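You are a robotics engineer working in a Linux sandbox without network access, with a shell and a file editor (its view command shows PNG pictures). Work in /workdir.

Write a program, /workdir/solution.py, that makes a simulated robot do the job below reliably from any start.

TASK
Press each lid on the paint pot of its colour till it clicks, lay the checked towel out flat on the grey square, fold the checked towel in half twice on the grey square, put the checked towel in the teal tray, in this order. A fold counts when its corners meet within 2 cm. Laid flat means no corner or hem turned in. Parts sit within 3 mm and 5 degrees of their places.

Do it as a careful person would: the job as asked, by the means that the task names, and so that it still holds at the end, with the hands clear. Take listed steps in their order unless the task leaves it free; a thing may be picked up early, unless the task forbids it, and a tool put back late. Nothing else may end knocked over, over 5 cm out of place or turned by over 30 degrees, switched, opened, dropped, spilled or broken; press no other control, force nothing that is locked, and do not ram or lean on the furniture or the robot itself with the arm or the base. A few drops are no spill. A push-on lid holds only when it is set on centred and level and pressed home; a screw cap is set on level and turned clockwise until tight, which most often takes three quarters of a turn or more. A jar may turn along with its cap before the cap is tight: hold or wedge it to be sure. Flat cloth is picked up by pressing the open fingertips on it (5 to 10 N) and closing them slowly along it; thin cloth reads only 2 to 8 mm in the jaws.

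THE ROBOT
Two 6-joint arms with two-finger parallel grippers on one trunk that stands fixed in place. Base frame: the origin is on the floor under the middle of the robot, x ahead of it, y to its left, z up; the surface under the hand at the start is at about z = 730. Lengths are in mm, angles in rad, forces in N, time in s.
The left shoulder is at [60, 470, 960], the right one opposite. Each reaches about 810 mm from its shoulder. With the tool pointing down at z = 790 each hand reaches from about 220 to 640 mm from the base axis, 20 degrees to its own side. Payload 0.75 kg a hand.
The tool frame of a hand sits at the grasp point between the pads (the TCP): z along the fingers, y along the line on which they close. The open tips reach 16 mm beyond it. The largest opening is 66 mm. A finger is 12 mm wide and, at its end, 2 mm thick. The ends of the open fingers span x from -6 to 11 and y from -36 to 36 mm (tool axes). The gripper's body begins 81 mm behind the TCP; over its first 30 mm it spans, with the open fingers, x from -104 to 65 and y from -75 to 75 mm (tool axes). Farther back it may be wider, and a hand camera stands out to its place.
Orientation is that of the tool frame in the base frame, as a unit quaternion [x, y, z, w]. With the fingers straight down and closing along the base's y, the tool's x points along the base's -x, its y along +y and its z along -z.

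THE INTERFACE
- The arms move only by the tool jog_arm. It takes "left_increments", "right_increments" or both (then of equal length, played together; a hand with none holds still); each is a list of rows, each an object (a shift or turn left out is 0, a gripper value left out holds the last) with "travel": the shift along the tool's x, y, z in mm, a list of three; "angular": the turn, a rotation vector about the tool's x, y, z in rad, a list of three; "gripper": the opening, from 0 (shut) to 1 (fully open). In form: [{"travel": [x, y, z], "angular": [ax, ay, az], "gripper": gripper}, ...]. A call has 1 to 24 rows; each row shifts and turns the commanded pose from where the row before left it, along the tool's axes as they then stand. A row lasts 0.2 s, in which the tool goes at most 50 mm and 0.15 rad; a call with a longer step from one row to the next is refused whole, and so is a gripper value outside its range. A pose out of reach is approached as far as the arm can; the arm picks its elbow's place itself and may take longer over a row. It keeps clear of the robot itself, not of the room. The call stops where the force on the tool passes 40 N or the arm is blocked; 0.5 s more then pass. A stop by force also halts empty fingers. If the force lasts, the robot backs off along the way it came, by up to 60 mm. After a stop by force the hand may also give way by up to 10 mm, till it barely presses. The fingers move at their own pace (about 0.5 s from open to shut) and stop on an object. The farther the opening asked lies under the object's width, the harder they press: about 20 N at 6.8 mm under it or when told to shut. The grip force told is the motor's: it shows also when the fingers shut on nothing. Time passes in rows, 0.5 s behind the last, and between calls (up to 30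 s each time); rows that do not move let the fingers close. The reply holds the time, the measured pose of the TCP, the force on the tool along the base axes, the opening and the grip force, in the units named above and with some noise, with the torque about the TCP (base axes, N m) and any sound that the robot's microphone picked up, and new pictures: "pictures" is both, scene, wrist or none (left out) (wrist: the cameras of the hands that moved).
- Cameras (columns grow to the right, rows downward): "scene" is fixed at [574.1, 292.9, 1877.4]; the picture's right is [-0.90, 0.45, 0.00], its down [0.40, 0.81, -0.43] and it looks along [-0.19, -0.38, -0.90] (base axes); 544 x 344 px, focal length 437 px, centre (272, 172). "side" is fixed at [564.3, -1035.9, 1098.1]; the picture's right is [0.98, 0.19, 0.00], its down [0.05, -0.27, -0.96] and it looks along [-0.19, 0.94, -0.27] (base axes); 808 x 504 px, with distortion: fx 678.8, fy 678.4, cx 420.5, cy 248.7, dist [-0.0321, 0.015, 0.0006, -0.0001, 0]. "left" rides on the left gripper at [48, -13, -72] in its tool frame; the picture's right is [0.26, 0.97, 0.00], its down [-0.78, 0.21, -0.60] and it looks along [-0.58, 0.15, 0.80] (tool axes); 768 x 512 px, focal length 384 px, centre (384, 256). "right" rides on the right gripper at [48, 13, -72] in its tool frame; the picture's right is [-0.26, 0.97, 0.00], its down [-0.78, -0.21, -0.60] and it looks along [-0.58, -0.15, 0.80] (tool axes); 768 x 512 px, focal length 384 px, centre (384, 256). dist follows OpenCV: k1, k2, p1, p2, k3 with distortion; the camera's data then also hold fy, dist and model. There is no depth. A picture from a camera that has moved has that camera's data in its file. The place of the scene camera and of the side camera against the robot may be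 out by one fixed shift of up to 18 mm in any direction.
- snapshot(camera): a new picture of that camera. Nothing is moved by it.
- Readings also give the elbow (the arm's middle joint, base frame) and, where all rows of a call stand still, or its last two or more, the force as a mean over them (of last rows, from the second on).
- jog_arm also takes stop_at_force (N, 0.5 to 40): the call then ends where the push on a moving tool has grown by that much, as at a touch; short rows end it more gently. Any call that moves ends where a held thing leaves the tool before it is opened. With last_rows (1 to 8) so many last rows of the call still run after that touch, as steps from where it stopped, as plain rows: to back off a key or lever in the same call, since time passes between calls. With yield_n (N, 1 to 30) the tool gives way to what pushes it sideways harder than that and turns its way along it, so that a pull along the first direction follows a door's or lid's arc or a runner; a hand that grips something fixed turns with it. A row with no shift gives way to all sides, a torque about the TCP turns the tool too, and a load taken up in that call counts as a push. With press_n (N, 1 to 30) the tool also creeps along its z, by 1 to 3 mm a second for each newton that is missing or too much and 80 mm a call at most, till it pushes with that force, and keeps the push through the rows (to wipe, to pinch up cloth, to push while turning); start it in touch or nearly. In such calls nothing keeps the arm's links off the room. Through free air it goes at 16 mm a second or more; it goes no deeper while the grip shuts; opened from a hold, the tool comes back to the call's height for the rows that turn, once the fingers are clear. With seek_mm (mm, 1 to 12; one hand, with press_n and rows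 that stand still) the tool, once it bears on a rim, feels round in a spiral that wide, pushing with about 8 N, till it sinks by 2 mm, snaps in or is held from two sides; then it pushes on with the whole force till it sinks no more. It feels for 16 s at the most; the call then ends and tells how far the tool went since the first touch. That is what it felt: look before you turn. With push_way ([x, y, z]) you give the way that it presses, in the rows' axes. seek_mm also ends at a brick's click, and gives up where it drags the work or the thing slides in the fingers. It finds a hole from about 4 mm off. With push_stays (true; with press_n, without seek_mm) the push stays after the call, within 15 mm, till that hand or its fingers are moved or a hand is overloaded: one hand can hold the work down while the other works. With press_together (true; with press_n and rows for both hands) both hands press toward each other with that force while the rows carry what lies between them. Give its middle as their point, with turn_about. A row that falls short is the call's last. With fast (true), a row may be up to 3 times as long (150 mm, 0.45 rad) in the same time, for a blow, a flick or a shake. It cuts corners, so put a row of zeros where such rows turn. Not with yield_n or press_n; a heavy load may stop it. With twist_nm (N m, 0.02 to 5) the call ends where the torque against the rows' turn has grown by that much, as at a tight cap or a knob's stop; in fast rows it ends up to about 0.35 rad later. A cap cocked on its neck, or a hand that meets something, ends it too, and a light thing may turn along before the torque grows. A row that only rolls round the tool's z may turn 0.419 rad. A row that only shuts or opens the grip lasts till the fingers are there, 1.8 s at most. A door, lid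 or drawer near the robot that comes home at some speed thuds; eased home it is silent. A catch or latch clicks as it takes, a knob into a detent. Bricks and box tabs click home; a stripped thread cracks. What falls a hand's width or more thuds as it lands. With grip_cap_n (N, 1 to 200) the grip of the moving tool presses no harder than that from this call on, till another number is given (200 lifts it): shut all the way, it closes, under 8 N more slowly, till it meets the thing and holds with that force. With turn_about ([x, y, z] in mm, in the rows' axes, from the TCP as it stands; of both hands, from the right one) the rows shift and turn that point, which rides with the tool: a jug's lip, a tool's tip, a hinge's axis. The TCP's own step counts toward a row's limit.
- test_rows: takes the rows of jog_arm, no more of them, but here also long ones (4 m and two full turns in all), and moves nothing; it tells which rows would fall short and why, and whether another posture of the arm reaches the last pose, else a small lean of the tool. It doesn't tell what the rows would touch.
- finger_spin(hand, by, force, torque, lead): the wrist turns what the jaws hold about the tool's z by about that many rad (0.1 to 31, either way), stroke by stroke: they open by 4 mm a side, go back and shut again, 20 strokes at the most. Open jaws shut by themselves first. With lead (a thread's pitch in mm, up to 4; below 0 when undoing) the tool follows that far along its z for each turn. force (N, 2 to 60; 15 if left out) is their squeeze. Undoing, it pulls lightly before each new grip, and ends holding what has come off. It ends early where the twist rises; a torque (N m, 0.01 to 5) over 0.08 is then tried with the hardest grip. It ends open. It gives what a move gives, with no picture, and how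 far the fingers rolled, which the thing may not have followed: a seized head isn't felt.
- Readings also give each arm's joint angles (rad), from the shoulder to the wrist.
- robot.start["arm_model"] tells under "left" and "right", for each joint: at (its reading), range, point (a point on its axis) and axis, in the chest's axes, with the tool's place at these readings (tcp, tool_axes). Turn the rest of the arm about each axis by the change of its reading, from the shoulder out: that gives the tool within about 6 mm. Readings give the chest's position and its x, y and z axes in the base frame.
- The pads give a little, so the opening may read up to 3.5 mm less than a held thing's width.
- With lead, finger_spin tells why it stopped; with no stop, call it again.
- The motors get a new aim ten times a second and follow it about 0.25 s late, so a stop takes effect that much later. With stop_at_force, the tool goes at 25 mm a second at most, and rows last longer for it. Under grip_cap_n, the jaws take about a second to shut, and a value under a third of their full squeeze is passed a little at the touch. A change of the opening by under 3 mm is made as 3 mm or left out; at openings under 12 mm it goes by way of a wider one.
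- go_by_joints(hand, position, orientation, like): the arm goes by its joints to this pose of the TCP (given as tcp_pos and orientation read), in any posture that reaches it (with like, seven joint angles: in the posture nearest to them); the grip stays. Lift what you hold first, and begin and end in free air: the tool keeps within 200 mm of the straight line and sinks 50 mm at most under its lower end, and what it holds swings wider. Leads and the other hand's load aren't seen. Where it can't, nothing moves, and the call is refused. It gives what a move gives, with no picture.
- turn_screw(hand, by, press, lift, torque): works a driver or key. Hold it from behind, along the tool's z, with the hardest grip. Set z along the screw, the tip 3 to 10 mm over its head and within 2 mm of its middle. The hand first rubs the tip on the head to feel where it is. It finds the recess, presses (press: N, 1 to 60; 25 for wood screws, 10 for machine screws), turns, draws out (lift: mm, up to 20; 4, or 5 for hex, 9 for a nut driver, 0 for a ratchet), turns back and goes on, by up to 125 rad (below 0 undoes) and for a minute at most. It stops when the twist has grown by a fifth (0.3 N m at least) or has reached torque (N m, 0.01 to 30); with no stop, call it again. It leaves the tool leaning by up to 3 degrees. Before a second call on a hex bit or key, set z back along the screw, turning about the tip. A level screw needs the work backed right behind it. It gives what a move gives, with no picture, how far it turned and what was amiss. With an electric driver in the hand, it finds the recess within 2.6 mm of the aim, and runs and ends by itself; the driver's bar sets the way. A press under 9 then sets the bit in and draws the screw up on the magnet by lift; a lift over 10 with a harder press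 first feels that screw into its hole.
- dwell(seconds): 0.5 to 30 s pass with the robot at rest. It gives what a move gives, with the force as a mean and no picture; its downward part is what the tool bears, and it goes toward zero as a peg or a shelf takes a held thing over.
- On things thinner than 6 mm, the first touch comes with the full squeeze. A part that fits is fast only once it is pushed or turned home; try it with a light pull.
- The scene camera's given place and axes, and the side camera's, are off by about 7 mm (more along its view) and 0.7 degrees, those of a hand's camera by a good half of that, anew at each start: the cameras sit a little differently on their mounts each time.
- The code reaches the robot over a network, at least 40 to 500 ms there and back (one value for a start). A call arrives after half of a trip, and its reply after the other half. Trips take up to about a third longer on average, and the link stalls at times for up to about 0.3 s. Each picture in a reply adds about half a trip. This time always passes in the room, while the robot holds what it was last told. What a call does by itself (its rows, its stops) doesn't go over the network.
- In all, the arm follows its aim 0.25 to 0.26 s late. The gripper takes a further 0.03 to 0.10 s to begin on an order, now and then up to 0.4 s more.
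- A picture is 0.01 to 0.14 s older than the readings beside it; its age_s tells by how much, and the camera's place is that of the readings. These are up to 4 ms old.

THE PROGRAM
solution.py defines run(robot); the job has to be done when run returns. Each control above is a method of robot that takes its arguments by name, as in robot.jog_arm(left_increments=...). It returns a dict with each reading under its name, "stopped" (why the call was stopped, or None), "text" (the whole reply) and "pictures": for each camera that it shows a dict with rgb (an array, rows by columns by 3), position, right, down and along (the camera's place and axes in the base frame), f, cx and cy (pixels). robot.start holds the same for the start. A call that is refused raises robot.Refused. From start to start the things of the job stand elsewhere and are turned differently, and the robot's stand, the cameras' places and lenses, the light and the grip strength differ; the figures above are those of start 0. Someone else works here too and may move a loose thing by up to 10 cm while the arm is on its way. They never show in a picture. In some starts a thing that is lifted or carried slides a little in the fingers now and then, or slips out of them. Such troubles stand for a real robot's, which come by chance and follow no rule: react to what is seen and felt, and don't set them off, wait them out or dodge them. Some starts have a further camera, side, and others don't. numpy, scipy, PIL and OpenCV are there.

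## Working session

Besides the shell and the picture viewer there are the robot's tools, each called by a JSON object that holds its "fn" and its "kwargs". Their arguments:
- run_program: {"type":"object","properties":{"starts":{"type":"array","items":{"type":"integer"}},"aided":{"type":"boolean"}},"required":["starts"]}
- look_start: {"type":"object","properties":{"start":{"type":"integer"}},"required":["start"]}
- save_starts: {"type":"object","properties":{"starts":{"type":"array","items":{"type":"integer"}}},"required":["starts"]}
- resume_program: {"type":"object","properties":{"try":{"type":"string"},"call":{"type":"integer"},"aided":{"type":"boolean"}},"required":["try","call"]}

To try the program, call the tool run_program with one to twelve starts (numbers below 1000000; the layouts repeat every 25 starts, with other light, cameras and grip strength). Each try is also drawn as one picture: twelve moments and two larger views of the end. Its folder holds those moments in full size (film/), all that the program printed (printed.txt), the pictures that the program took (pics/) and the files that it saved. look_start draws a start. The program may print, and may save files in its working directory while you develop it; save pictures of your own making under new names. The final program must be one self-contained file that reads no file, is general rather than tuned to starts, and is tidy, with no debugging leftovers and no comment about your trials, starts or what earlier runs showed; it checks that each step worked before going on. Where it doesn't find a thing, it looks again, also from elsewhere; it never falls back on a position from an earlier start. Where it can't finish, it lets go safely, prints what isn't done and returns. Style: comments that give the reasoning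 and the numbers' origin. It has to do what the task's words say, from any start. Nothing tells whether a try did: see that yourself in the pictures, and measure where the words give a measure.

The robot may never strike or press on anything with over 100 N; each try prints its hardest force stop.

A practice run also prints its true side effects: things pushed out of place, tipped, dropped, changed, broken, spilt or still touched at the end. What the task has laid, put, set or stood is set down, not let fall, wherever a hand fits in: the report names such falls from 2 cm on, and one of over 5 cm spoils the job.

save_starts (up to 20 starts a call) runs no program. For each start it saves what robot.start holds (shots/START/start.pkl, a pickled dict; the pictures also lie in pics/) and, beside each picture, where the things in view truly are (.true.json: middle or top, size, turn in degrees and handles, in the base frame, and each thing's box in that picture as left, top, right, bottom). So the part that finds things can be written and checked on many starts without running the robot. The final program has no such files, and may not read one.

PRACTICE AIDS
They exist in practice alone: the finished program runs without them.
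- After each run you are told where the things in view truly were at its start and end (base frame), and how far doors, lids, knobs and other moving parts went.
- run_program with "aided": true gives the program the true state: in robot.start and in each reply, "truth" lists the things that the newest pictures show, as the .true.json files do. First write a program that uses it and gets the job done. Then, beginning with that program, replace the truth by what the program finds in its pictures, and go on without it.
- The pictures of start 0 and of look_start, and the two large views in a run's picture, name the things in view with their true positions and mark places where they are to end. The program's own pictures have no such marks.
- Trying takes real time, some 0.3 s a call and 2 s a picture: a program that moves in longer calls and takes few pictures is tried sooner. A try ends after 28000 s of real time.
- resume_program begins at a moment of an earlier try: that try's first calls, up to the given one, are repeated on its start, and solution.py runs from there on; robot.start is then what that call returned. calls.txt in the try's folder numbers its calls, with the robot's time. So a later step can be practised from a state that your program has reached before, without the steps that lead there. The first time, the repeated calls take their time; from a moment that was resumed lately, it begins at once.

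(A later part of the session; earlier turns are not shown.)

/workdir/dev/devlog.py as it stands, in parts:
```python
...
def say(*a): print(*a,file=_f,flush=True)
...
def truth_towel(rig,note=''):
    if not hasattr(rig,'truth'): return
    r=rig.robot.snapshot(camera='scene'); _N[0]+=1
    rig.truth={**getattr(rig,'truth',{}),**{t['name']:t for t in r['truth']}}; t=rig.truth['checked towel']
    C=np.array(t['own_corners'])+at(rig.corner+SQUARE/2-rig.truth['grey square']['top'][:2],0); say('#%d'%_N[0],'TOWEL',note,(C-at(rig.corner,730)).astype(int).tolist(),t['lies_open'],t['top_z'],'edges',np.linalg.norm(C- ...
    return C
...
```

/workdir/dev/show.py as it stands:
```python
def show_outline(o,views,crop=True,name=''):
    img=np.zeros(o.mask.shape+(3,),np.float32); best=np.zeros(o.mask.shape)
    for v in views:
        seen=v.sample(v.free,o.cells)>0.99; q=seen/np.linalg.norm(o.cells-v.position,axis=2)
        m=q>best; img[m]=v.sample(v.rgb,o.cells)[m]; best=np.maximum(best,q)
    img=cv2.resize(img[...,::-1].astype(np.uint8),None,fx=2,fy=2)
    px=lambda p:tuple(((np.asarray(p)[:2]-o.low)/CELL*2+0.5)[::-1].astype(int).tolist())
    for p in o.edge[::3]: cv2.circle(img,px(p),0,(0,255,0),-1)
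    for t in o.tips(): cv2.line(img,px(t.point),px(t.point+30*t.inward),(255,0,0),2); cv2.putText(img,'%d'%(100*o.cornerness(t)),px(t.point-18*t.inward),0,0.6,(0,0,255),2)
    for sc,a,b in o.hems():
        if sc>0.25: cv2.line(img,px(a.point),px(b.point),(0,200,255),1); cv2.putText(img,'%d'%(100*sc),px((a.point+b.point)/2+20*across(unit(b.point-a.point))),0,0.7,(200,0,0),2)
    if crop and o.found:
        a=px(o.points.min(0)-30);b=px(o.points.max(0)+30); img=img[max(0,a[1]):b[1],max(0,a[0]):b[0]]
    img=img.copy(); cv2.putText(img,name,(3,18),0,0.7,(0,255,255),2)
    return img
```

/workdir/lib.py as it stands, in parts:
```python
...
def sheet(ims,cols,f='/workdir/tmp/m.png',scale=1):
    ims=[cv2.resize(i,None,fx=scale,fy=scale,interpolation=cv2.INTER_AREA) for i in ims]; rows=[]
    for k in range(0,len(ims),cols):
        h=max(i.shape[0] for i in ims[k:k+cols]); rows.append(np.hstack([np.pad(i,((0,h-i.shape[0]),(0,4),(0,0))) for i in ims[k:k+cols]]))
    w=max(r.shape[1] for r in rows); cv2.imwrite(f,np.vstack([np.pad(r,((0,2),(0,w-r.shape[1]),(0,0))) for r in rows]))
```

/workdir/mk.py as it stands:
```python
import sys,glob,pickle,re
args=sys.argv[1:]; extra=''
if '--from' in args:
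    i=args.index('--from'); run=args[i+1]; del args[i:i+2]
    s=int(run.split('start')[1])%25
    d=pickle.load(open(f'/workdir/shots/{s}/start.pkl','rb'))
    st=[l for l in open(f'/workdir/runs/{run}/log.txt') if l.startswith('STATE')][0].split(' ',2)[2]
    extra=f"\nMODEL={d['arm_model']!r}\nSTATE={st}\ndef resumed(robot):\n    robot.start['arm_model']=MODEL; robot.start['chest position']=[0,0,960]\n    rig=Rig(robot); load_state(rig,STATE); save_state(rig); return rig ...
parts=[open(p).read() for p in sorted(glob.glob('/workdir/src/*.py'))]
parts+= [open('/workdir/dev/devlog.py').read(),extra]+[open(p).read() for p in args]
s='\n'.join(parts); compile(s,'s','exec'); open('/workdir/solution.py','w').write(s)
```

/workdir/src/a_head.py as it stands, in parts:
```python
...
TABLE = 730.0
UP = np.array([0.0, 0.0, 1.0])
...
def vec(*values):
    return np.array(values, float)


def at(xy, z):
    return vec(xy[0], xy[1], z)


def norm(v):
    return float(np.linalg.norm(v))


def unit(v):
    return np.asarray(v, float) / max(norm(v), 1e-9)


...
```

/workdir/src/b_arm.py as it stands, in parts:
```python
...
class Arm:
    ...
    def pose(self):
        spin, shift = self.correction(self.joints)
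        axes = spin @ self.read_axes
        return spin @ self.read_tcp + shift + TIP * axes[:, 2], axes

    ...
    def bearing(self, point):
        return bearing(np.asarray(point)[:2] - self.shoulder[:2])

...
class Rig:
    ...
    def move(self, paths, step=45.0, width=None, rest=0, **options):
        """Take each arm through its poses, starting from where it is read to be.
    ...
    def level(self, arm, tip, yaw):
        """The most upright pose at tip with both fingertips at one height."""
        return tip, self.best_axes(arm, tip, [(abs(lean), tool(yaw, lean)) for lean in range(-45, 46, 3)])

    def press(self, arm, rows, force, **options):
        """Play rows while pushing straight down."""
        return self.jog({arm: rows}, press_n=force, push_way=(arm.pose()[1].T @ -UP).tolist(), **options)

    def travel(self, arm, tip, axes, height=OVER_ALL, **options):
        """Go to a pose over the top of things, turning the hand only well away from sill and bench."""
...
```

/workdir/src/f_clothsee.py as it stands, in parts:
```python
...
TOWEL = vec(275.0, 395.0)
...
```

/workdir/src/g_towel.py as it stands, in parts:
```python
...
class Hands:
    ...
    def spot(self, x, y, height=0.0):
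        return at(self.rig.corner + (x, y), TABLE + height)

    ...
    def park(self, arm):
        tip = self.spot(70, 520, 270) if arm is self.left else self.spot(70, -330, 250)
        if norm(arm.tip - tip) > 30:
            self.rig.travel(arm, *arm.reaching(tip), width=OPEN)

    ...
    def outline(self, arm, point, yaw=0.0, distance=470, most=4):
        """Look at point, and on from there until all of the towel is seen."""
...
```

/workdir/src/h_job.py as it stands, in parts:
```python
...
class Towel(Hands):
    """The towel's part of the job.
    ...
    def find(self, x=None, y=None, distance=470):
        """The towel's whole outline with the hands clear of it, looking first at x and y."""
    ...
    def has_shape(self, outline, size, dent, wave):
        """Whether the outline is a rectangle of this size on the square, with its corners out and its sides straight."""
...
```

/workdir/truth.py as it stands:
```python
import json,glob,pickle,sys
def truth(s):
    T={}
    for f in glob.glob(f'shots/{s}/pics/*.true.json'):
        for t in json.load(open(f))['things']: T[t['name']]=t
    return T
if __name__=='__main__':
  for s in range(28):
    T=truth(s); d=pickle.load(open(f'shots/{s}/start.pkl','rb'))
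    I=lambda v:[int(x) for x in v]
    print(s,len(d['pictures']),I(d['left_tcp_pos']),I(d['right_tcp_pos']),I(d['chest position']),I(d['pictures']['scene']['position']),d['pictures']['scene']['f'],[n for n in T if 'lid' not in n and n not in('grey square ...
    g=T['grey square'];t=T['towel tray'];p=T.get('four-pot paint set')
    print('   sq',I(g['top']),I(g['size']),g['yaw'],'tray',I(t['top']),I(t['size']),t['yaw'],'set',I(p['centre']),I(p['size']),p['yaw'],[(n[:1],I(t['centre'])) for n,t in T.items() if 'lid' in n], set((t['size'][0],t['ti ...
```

View /workdir/tmp/m.png

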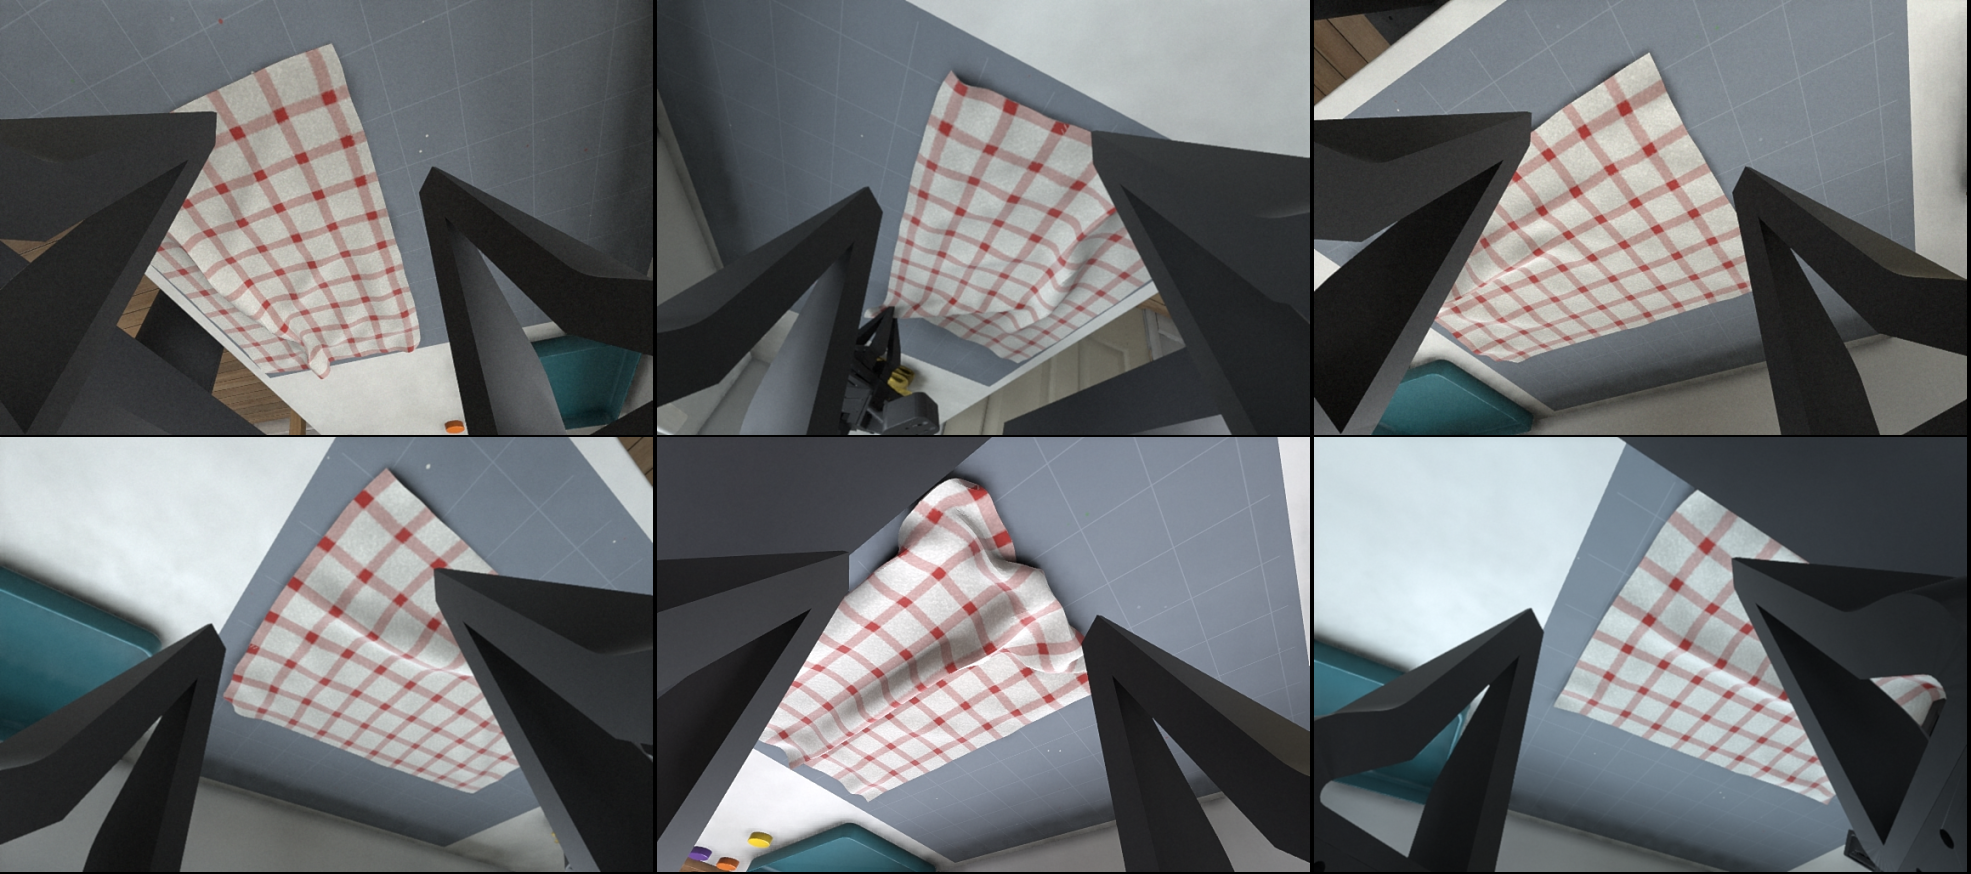

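```bash
cd /workdir && ls runs/027_start3/pics | grep scene | grep png | tr '\n' ' '; ls runs/027_start3/pics | grep -c side; cat mont.py
```

```text
000_scene.png 030_scene.png 050_scene.png 078_scene.png 101_scene.png 111_scene.png 156_scene.png 159_scene.png 165_scene.png 200_scene.png 203_scene.png 209_scene.png 243_scene.png 246_scene.png 252_scene.png 284_scene.png 287_scene.png 293_scene.png 317_scene.png 338_scene.png 346_scene.png 375_scene.png 400_scene.png 420_scene.png 428_scene.png 460_scene.png 463_scene.png 469_scene.png 499_scene.png 503_scene.png 509_scene.png 527_scene.png 546_scene.png 554_scene.png 584_scene.png 587_scene.png 593_scene.png 626_scene.png 629_scene.png 635_scene.png 2
import sys,cv2,numpy as np
def mont(files,out,cols=4,scale=1.0,labels=None):
    ims=[cv2.imread(f) if isinstance(f,str) else f for f in files]
    ims=[cv2.resize(i,None,fx=scale,fy=scale,interpolation=cv2.INTER_AREA) for i in ims]
    h=max(i.shape[0] for i in ims);w=max(i.shape[1] for i in ims)
    rows=(len(ims)+cols-1)//cols
    M=np.zeros((rows*h,cols*w,3),np.uint8)
    for k,i in enumerate(ims):
        r,c=divmod(k,cols);M[r*h:r*h+i.shape[0],c*w:c*w+i.shape[1]]=i
        lab=labels[k] if labels else (files[k][-22:] if isinstance(files[k],str) else str(k))
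        cv2.putText(M,lab,(c*w+3,r*h+14),0,0.45,(0,255,255),1)
    cv2.imwrite(out,M)
if __name__=='__main__':
    mont(sys.argv[4:],sys.argv[1],int(sys.argv[2]),float(sys.argv[3]))
```

```bash
cd /workdir && cat > tmp/t42.py <<'E'
from lib import *
ims=[]
for n in (156,159,165,200,203,209,243,246,252,284,287,293):
    i=cv2.imread(f'runs/027_start3/pics/{n}_scene.png')[0:200,170:420]; i=cv2.resize(i,None,fx=2,fy=2,interpolation=cv2.INTER_CUBIC); cv2.putText(i,str(n),(4,20),0,0.7,(0,255,255),2); ims.append(i)
sheet(ims,3,scale=0.9)
E
python3 -c "exec(open('tmp/t42.py').read())"
```

```text
(no output)
```

View /workdir/tmp/m.png

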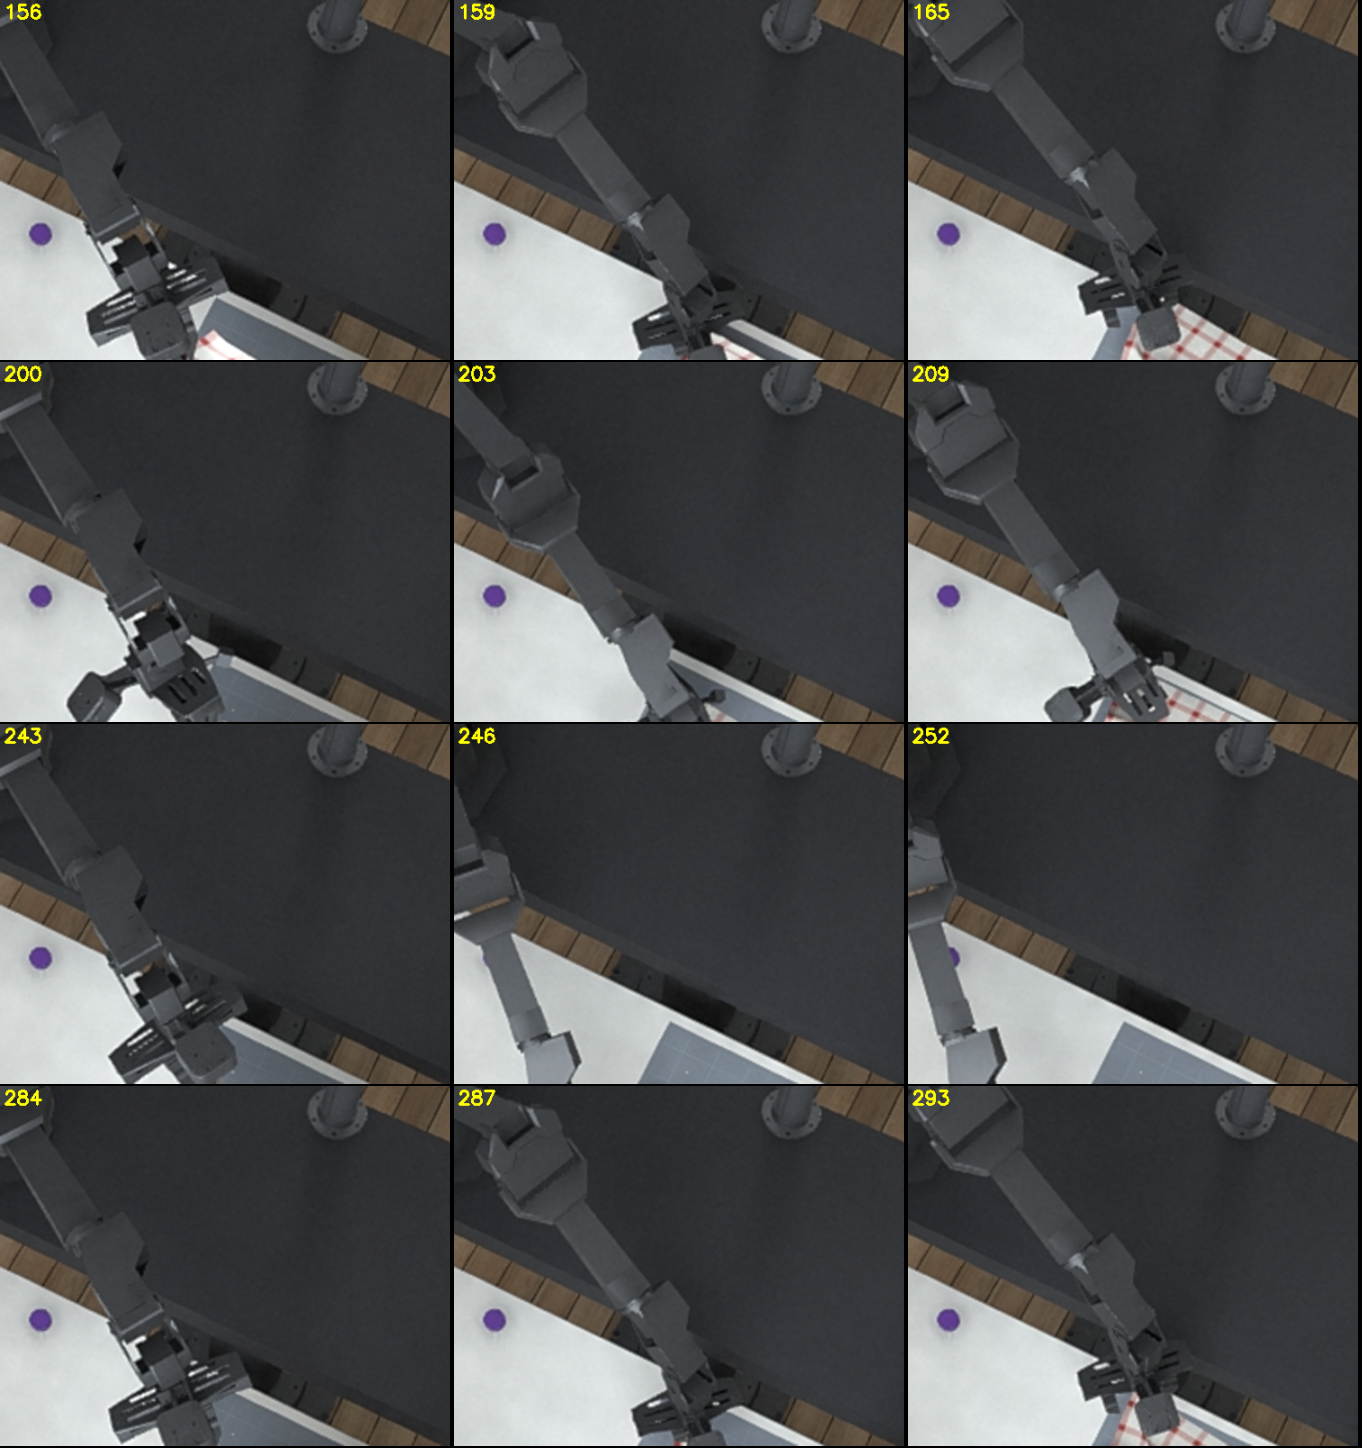

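```bash
cd /workdir && sed -i 's/\[0:200,170:420\]/[150:344,250:544]/' tmp/t42.py && python3 -c "exec(open('tmp/t42.py').read())"
```

```text
(no output)
```

View /workdir/tmp/m.png

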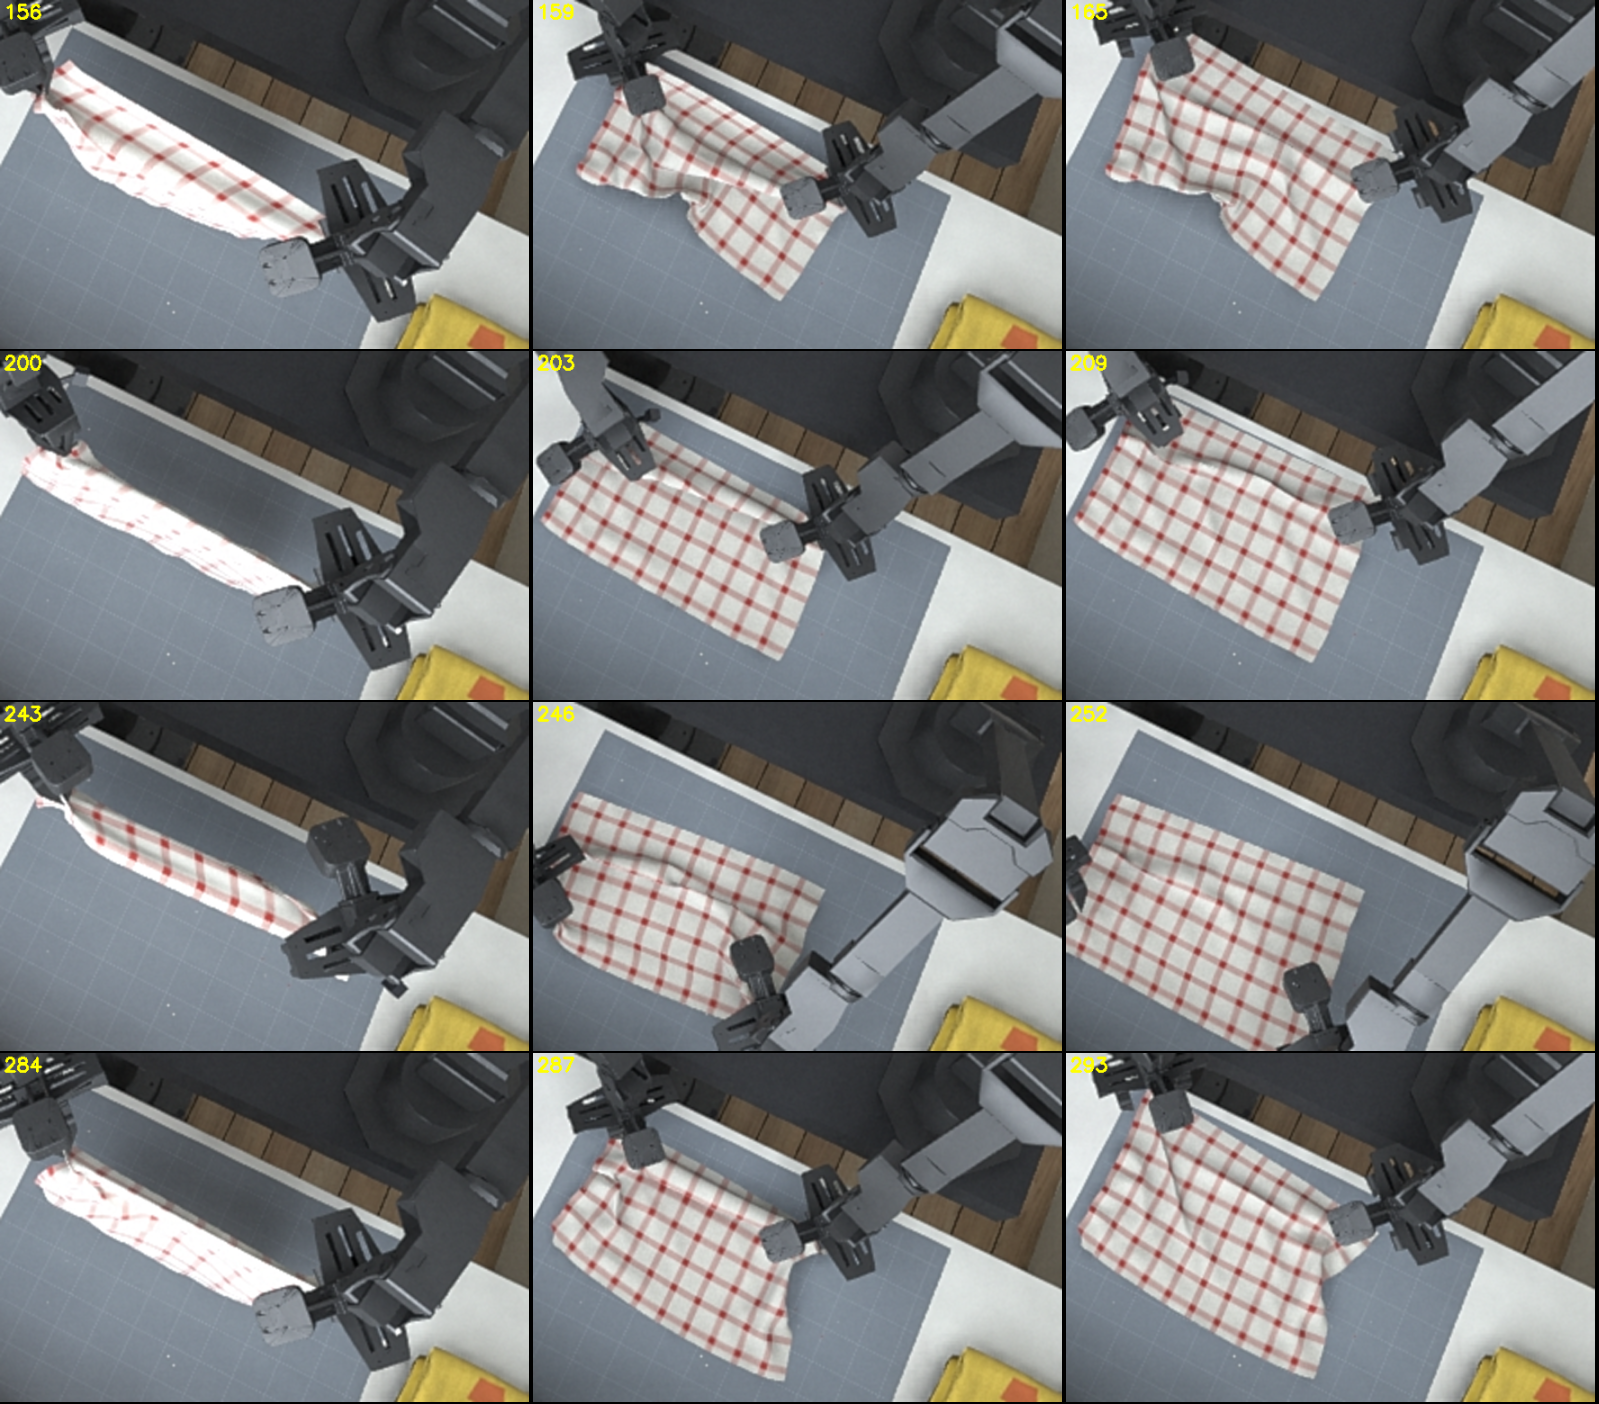

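```bash
cd /workdir && grep -n "OUTLINE 18" runs/027_start3/log.txt; sed -n 180,190p runs/027_start3/calls.txt | cut -c1-150; grep -E "^#18[3-7] " runs/027_start3/log.txt | cut -c1-140; python3 mont.py tmp/m.png 2 1.2 runs/027_start3/o185.png runs/027_start3/o187.png
```

```text
273:OUTLINE 185 97863 [([11, 18], 91), ([238, 13], 74), ([260, 400], 70), ([9, 402], 62)]
278:OUTLINE 187 69711 [([257, 399], 96)]
180 360.6 s jog_arm
181 362.6 s jog_arm
182 363.5 s jog_arm
183 365.9 s jog_arm
184 366.8 s jog_arm
185 368.5 s jog_arm
186 369.4 s jog_arm
187 374.1 s jog_arm
188 375.0 s jog_arm
189 376.8 s jog_arm
190 378.8 s jog_arm
#183 outline/view_of/look l t=367/843 [ 356.9   71.8 1077.9] roll -6.7 lean 9 F [-1  4 -1] w 65.9 0.0 
#184 outline/view_of/travel l t=368/844 [ 235.8   22.4 1095.1] roll -4.1 lean 5 F [ 3 -7  4] w 65.9 0.1 
#185 outline/view_of/look l t=369/846 [ 234.4   22.8 1095.6] roll -4.1 lean 5 F [ 4 -6  4] w 65.9 0.1 
#186 outline/view_of/travel l t=374/849 [474.6 414.5 884.7] roll 0.1 lean 2 F [-3  1  0] w 65.9 0.0 
#187 outline/view_of/look l t=375/852 [475.7 415.4 884.8] roll 0.1 lean 2 F [-3  0  1] w 65.9 0.0 
```

View /workdir/tmp/m.png

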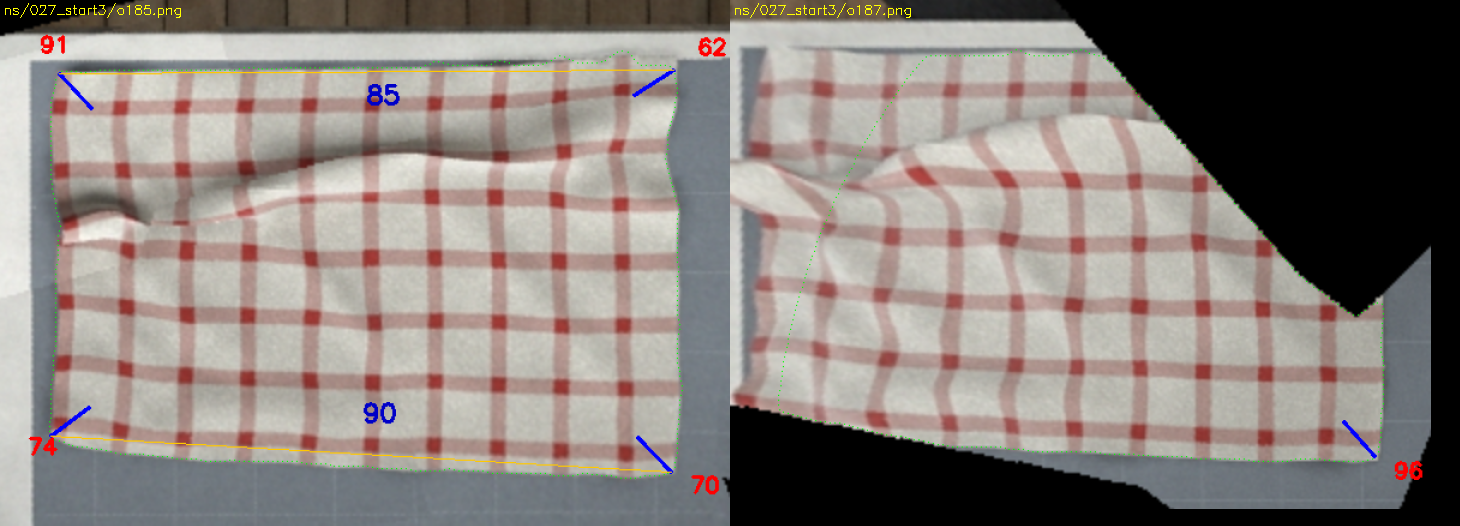

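```bash
cd /workdir && cat > dev/tools.py <<'E'
def touch(T,arm,xy,yaw,width,force,stays=True):
    rig=T.rig; p=T.spot(*xy); axes=rig.level(arm,p,yaw)[1]
    rig.travel(arm,p+45*UP,axes,height=TABLE+90,width=width)
    for h,step in((15,12),(4,8)):
        if rig.move({arm:(p+h*UP,axes)},step=step,stop_at_force=16)['stopped']: break
    rig.press(arm,[{}]*4,force,push_stays=stays); return axes
def stroke(T,arm,way,length,force,step=8,**o):
    n=int(round(length/step)); T.rig.press(arm,[{'travel':(arm.pose()[1].T@at(step*vec(*way),0)).tolist()}]*n+[{}],force,**o)
def up(T,*arms,h=70): T.rig.move({a:(a.tip+h*UP,a.pose()[1]) for a in arms},step=20)
def corners(rig,note):
    C=truth_towel(rig,note); return C-at(rig.corner,730)
E
cat > dev/e24.py <<'E'
def run(robot):
    rig=resumed(robot); T=Towel(rig); L,R=rig.left,rig.right; T.park(L)
    def fixed(n):
        C=corners(rig,n); return norm(C[0]-C[1])>262
    for w,f in((34,8),(24,14)):
        touch(T,R,(98,50),90,w,f,False); rig.press(R,[{'gripper':1.0},{},{},{}],f); up(T,R)
        if fixed('open%d'%f): break
    else:
        for f in(6,14):
            C=corners(rig,'before')
            touch(T,R,C[1,:2]+(-25,35),0,30,f+4); touch(T,L,C[0,:2]+(45,35),-90,10,f,False)
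            stroke(T,L,(-1,0),48,f); up(T,L,R)
            if fixed('pull%d'%f): break
    T.park(R); T.outline(L,T.spot(130,200),0,470,1)
    for w in(4,3,2,1):
        axes=touch(T,L,(120,300),0,50,8,False)
        rig.press(L,[{'gripper':w/66},{},{},{}],8,grip_cap_n=16)
        rig.move({L:(L.tip+16*UP,axes)},step=10,rest=3); rig.move({L:(L.tip+60*UP,axes)},step=20,rest=3)
        say('GENTLE',w,L.width,L.squeeze); corners(rig,'lifted')
        rig.move({L:(at(L.tip,TABLE+9),axes)},step=15); rig.press(L,[{}]*3,4); rig.press(L,[{'gripper':1.0},{},{}],4); up(T,L); corners(rig,'back')
    T.outline(L,T.spot(130,200),0,470,1)
E
python3 mk.py dev/tools.py dev/e24.py --from 027_start3
```

```text
(no output)
```

{"fn": "resume_program", "kwargs": {"try": "027_start3", "call": 185, "aided": true}}

```text
start 3: the program ran to its end; ended at 484 s after 72 calls; force stops 0; side effects: none; picture: runs/028_start3/film.png
truly, at the start (base frame, mm): four-pot paint set middle [448.0, -371.0, 750.0], turned -88.0 degrees; blue paint lid middle [410.0, -449.0, 735.0], turned -44.0 degrees; yellow paint lid middle [282.0, -402.0, 735.0], turned 35.0 degrees; purple paint lid middle [263.0, -271.0, 735.0], turned -177.0 degrees; orange paint lid middle [469.0, -273.0, 735.0], turned -80.0 degrees; checked towel middle [346.0, -118.0, 747.0], its own corners [[270.0, 24.0, 749.0], [266.0, -66.0, 731.0], [480.0, -183.0, 731.0], [465.0, -134.0, 733.0]], 24% lying open; grey square top [480.0, 295.0, 730.0], turned -90.0 degrees; towel tray top [622.0, -160.0, 734.0], turned -90.0 degrees; teal tray middle [622.0, -160.0, 742.0], turned -90.0 degrees
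truly, at the end (base frame, mm): four-pot paint set middle [448.0, -371.0, 750.0], turned -88.0 degrees; blue paint lid middle [410.0, -449.0, 735.0], turned -44.0 degrees; yellow paint lid middle [282.0, -402.0, 735.0], turned 35.0 degrees; purple paint lid middle [263.0, -271.0, 735.0], turned -177.0 degrees; orange paint lid middle [469.0, -273.0, 735.0], turned -80.0 degrees; checked towel middle [347.0, 249.0, 740.0], its own corners [[207.0, 94.0, 731.0], [474.0, 79.0, 731.0], [395.0, 361.0, 731.0], [286.0, 409.0, 733.0]], 64% lying open; grey square top [480.0, 295.0, 730.0], turned -90.0 degrees; towel tray top [622.0, -160.0, 734.0], turned -90.0 degrees; teal tray middle [622.0, -160.0, 742.0], turned -90.0 degrees
```

```bash
cd /workdir && cut -c1-170 runs/028_start3/log.txt | grep -E "TOWEL|GENTLE|press|STOP|short" | sed -e 's/\(\.[0-9]\)[0-9]\{2,\}/\1/g'; python3 mont.py tmp/m.png 2 1 runs/028_start3/o*.png
```

```text
#5 run/touch/press r t=379/954 [322.6  72.5 733.1] roll -0.3 lean 16 F [-3 -4 10] w 33.2 0.0 
#6 run/press r t=381/958 [323.4  73.2 733.2] roll -0.4 lean 16 F [ 0 -2 10] w 65.6 0.1 
#8 TOWEL open8 [[-7, 23, 1], [252, 17, 1], [259, 401, 1], [-1, 404, 2]] 0.94 749.0 edges [260.1 383.1 261.  380. ]
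#12 run/touch/press r t=389/971 [322.9  75.9 733.2] roll -0.6 lean 17 F [-4 -8 15] w 23.2 0.2 
#13 run/press r t=391/975 [328.   74.7 733.5] roll -0.5 lean 17 F [-2 -8 16] w 65.9 0.1 
#15 TOWEL open14 [[-25, 31, 1], [236, 8, 1], [259, 401, 1], [-1, 404, 2]] 0.93 747.0 edges [263.  392.7 261.  372.8]
#22 run/touch/press l t=407/1000 [345.8 317.1 731.4] roll -0.5 lean 1 F [-4  2 16] w 48.3 0.7 
#23 run/press l t=410/1009 [348.  315.9 731.5] roll -0.7 lean 1 F [-2  0  8] w 4.3 0.2 STOP  the held thing left the tool; the commanded
GENTLE 4 4.3 0.1
#26 TOWEL lifted [[-20, 36, 1], [236, 16, 1], [250, 397, 1], [19, 410, 2]] 0.9 748.0 edges [257.8 380.3 231.4 375.1]
#28 run/press l t=417/1027 [345.9 317.2 734.9] roll 0.0 lean 0 F [0 0 2] w 4.3 0.0 
#29 run/press l t=418/1032 [344.  318.1 731.7] roll 0.4 lean 1 F [-2  1  8] w 65.9 0.1 
#31 TOWEL back [[-21, 36, 1], [237, 18, 1], [251, 386, 1], [20, 410, 2]] 0.88 748.0 edges [259.6 367.3 232.2 375.4]
#35 run/touch/press l t=427/1050 [346.3 317.3 731.4] roll -0.1 lean 1 F [-2  2 12] w 49.1 0.1 
#36 run/press l t=430/1059 [346.3 316.5 731.7] roll -0.3 lean 1 F [0 0 5] w 2.7 1.1 STOP  the held thing left the tool; the commanded
GENTLE 3 2.7 0.8
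#39 TOWEL lifted [[-22, 65, 2], [243, 58, 1], [211, 359, 1], [52, 374, 3]] 0.68 833.0 edges [266.1 301.7 159.7 317. ]
#41 run/press l t=437/1087 [345.4 316.9 736.9] roll 0.1 lean 1 F [0 0 3] w 3.0 1.1 
#42 run/press l t=439/1094 [345.5 316.8 733.4] roll -0.1 lean 0 F [-2  1 10] w 65.9 0.0 
#44 TOWEL back [[-22, 65, 1], [243, 58, 1], [224, 366, 1], [44, 388, 3]] 0.72 781.0 edges [266.1 307.6 181.4 328.9]
#48 run/touch/press l t=447/1113 [345.  318.2 733.1] roll -0.1 lean 0 F [-3  3 12] w 48.6 1.3 
#49 run/press l t=450/1126 [345.9 316.1 732.9] roll -0.4 lean 1 F [-3  2 11] w 2.7 3.7 
GENTLE 2 2.4 3.2
#52 TOWEL lifted [[-23, 71, 1], [243, 58, 1], [205, 370, 1], [79, 365, 1]] 0.66 826.0 edges [267.3 313.3 126.1 310.6]
#54 run/press l t=457/1151 [342.5 316.8 737.5] roll -0.3 lean 0 F [1 0 4] w 2.4 2.9 
#55 run/press l t=459/1159 [343.  316.5 734.1] roll -0.5 lean 0 F [0 0 6] w 65.9 0.0 
#57 TOWEL back [[-23, 70, 1], [243, 58, 1], [210, 368, 1], [56, 378, 3]] 0.69 775.0 edges [267.3 310.8 154.3 317.3]
#61 run/touch/press l t=467/1182 [347.5 316.1 734.1] roll -0.1 lean 1 F [-5  3 13] w 49.1 0.8 
#62 run/press l t=470/1196 [349.5 315.9 734.7] roll -0.2 lean 1 F [1 1 8] w 12.2 13.4 
GENTLE 1 4.6 14.7
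#65 TOWEL lifted [[-22, 84, 1], [244, 63, 1], [157, 334, 1], [86, 350, 1]] 0.56 841.0 edges [267.8 283.7  72.8 286.5]
#67 run/press l t=477/1226 [344.  316.9 738.2] roll -0.2 lean 0 F [1 0 2] w 4.6 14.2 
#68 run/press l t=479/1233 [343.1 317.1 734.7] roll -0.3 lean 1 F [0 0 6] w 65.6 0.0 
#70 TOWEL back [[-22, 78, 1], [244, 63, 1], [165, 346, 1], [56, 394, 3]] 0.64 784.0 edges [267.4 292.9 119.1 324.8]
```

View /workdir/tmp/m.png

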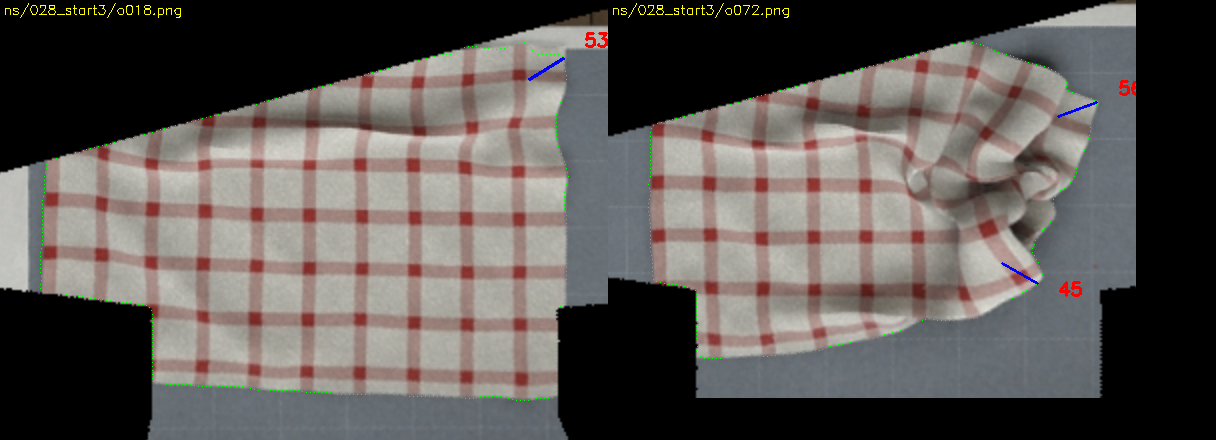

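```bash
cd /workdir && cat >> dev/tools.py <<'E'
def pull_apart(T,pl,pr,force=4,inside=70,length=40):
    rig=T.rig; L,R=T.left,T.right; way=unit(pl-pr)
    touch(T,R,pr+inside*way,bearing(way),30,force+2); touch(T,L,pl-inside*way,bearing(-way),30,force,False)
    stroke(T,L,way,length,force,push_stays=True); stroke(T,R,-way,length,force); up(T,L,R)
E
cat > dev/e25.py <<'E'
def run(robot):
    rig=resumed(robot); T=Towel(rig); L,R=rig.left,rig.right; T.park(L)
    touch(T,R,(98,50),90,34,8,False); rig.press(R,[{'gripper':1.0},{},{},{}],8); up(T,R)
    C=corners(rig,'popped')
    pull_apart(T,C[3,:2],C[1,:2]); C=corners(rig,'d1')
    pull_apart(T,C[2,:2],C[0,:2]); C=corners(rig,'d2')
    T.has_shape(T.find(150,230),TOWEL,18,14)
E
python3 mk.py dev/tools.py dev/e25.py --from 027_start3
```

```text
(no output)
```

{"fn": "resume_program", "kwargs": {"try": "027_start3", "call": 185, "aided": true}}

```text
start 3: the program ran to its end; ended at 446 s after 44 calls; force stops 0; side effects: none; picture: runs/029_start3/film.png
truly, at the start (base frame, mm): four-pot paint set middle [448.0, -371.0, 750.0], turned -88.0 degrees; blue paint lid middle [410.0, -449.0, 735.0], turned -44.0 degrees; yellow paint lid middle [282.0, -402.0, 735.0], turned 35.0 degrees; purple paint lid middle [263.0, -271.0, 735.0], turned -177.0 degrees; orange paint lid middle [469.0, -273.0, 735.0], turned -80.0 degrees; checked towel middle [346.0, -118.0, 747.0], its own corners [[270.0, 24.0, 749.0], [266.0, -66.0, 731.0], [480.0, -183.0, 731.0], [465.0, -134.0, 733.0]], 24% lying open; grey square top [480.0, 295.0, 730.0], turned -90.0 degrees; towel tray top [622.0, -160.0, 734.0], turned -90.0 degrees; teal tray middle [622.0, -160.0, 742.0], turned -90.0 degrees
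truly, at the end (base frame, mm): four-pot paint set middle [448.0, -371.0, 750.0], turned -88.0 degrees; blue paint lid middle [410.0, -449.0, 735.0], turned -44.0 degrees; yellow paint lid middle [282.0, -402.0, 735.0], turned 35.0 degrees; purple paint lid middle [263.0, -271.0, 735.0], turned -177.0 degrees; orange paint lid middle [469.0, -273.0, 735.0], turned -80.0 degrees; checked towel middle [350.0, 256.0, 732.0], its own corners [[218.0, 54.0, 731.0], [478.0, 81.0, 731.0], [484.0, 456.0, 731.0], [222.0, 439.0, 732.0]], 90% lying open; grey square top [480.0, 295.0, 730.0], turned -90.0 degrees; towel tray top [622.0, -160.0, 734.0], turned -90.0 degrees; teal tray middle [622.0, -160.0, 742.0], turned -90.0 degrees
```

```bash
cd /workdir; cat > lg.sh <<'E'
#!/bin/bash
# lg.sh RUN regex width
for d in runs/$1_start*; do echo "== ${d#runs/}"; grep -E "${2:-TOWEL|PINCH|STOP|short|SHAPE}" $d/log.txt | sed -e 's/\(\.[0-9]\)[0-9]\{2,\}/\1/g' -e 's/TOWEL//' -e 's/, /,/g' -e 's/run\///' | cut -c1-${3:-150}; done
E
chmod +x lg.sh; ./lg.sh 029 'TOWEL|stroke|STOP|short|SHAPE'; python3 mont.py tmp/m.png 2 1 $(ls runs/029_start3/o*.png)
```

```text
== 029_start3
#8  popped [[-6,22,1],[248,16,1],[259,401,1],[-1,404,2]] 0.93 750.0 edges [255.1 384.2 261.  381. ]
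#11 pull_apart/touch/travel r t=387/21 [382.2  83.  814.5] roll 1.0 lean 18 F [-4 -6  1] w 31.1 0.1  right hand out of reach,approached as far as the 
#12 pull_apart/touch/travel r t=388/22 [383.6  83.1 813.5] roll 0.8 lean 18 F [-3 -5  1] w 31.1 0.1  right hand out of reach,approached as far as the 
#13 pull_apart/touch r t=389/23 [385.5  83.1 811. ] roll 0.7 lean 18 F [0 1 1] w 31.1 0.0  right hand out of reach,approached as far as the arm can: r
#14 pull_apart/touch r t=390/24 [387.2  81.2 802.5] roll 0.8 lean 18 F [2 1 1] w 31.1 0.1  right hand out of reach,approached as far as the arm can: r
#20 pull_apart/stroke/press l t=401/36 [240.4 388.6 731.6] roll -0.1 lean 1 F [ 6 -4  7] w 28.6 0.1  left hand out of reach,approached as far as the a
#21 pull_apart/stroke/press r t=403/40 [400.1  41.1 732.2] roll 2.6 lean 18 F [ 7  8 -2] w 31.1 0.1 
#23  d1 [[-19,36,1],[242,31,1],[249,424,1],[-22,428,2]] 0.98 740.0 edges [262.  392.1 272.  391. ]
#32 pull_apart/stroke/press l t=425/90 [447.4 416.8 730.9] roll 0.2 lean 0 F [-5 -3  7] w 28.6 0.1 
#33 pull_apart/stroke/press r t=426/93 [243.9 116.3 732. ] roll 0.3 lean 8 F [4 9 6] w 28.9 0.1  right hand out of reach,approached as far as the arm 
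#35  d2 [[-11,38,1],[248,65,1],[254,441,1],[-7,424,2]] 0.9 740.0 edges [261.4 375.  262.6 385. ]
SHAPE [275. 395.] off [ -8.2 -11.8 -16.8 -21.9] dent 7.6 wave 23.7 area 0.91 [-16.9  35.5] [260.  443.5]
```

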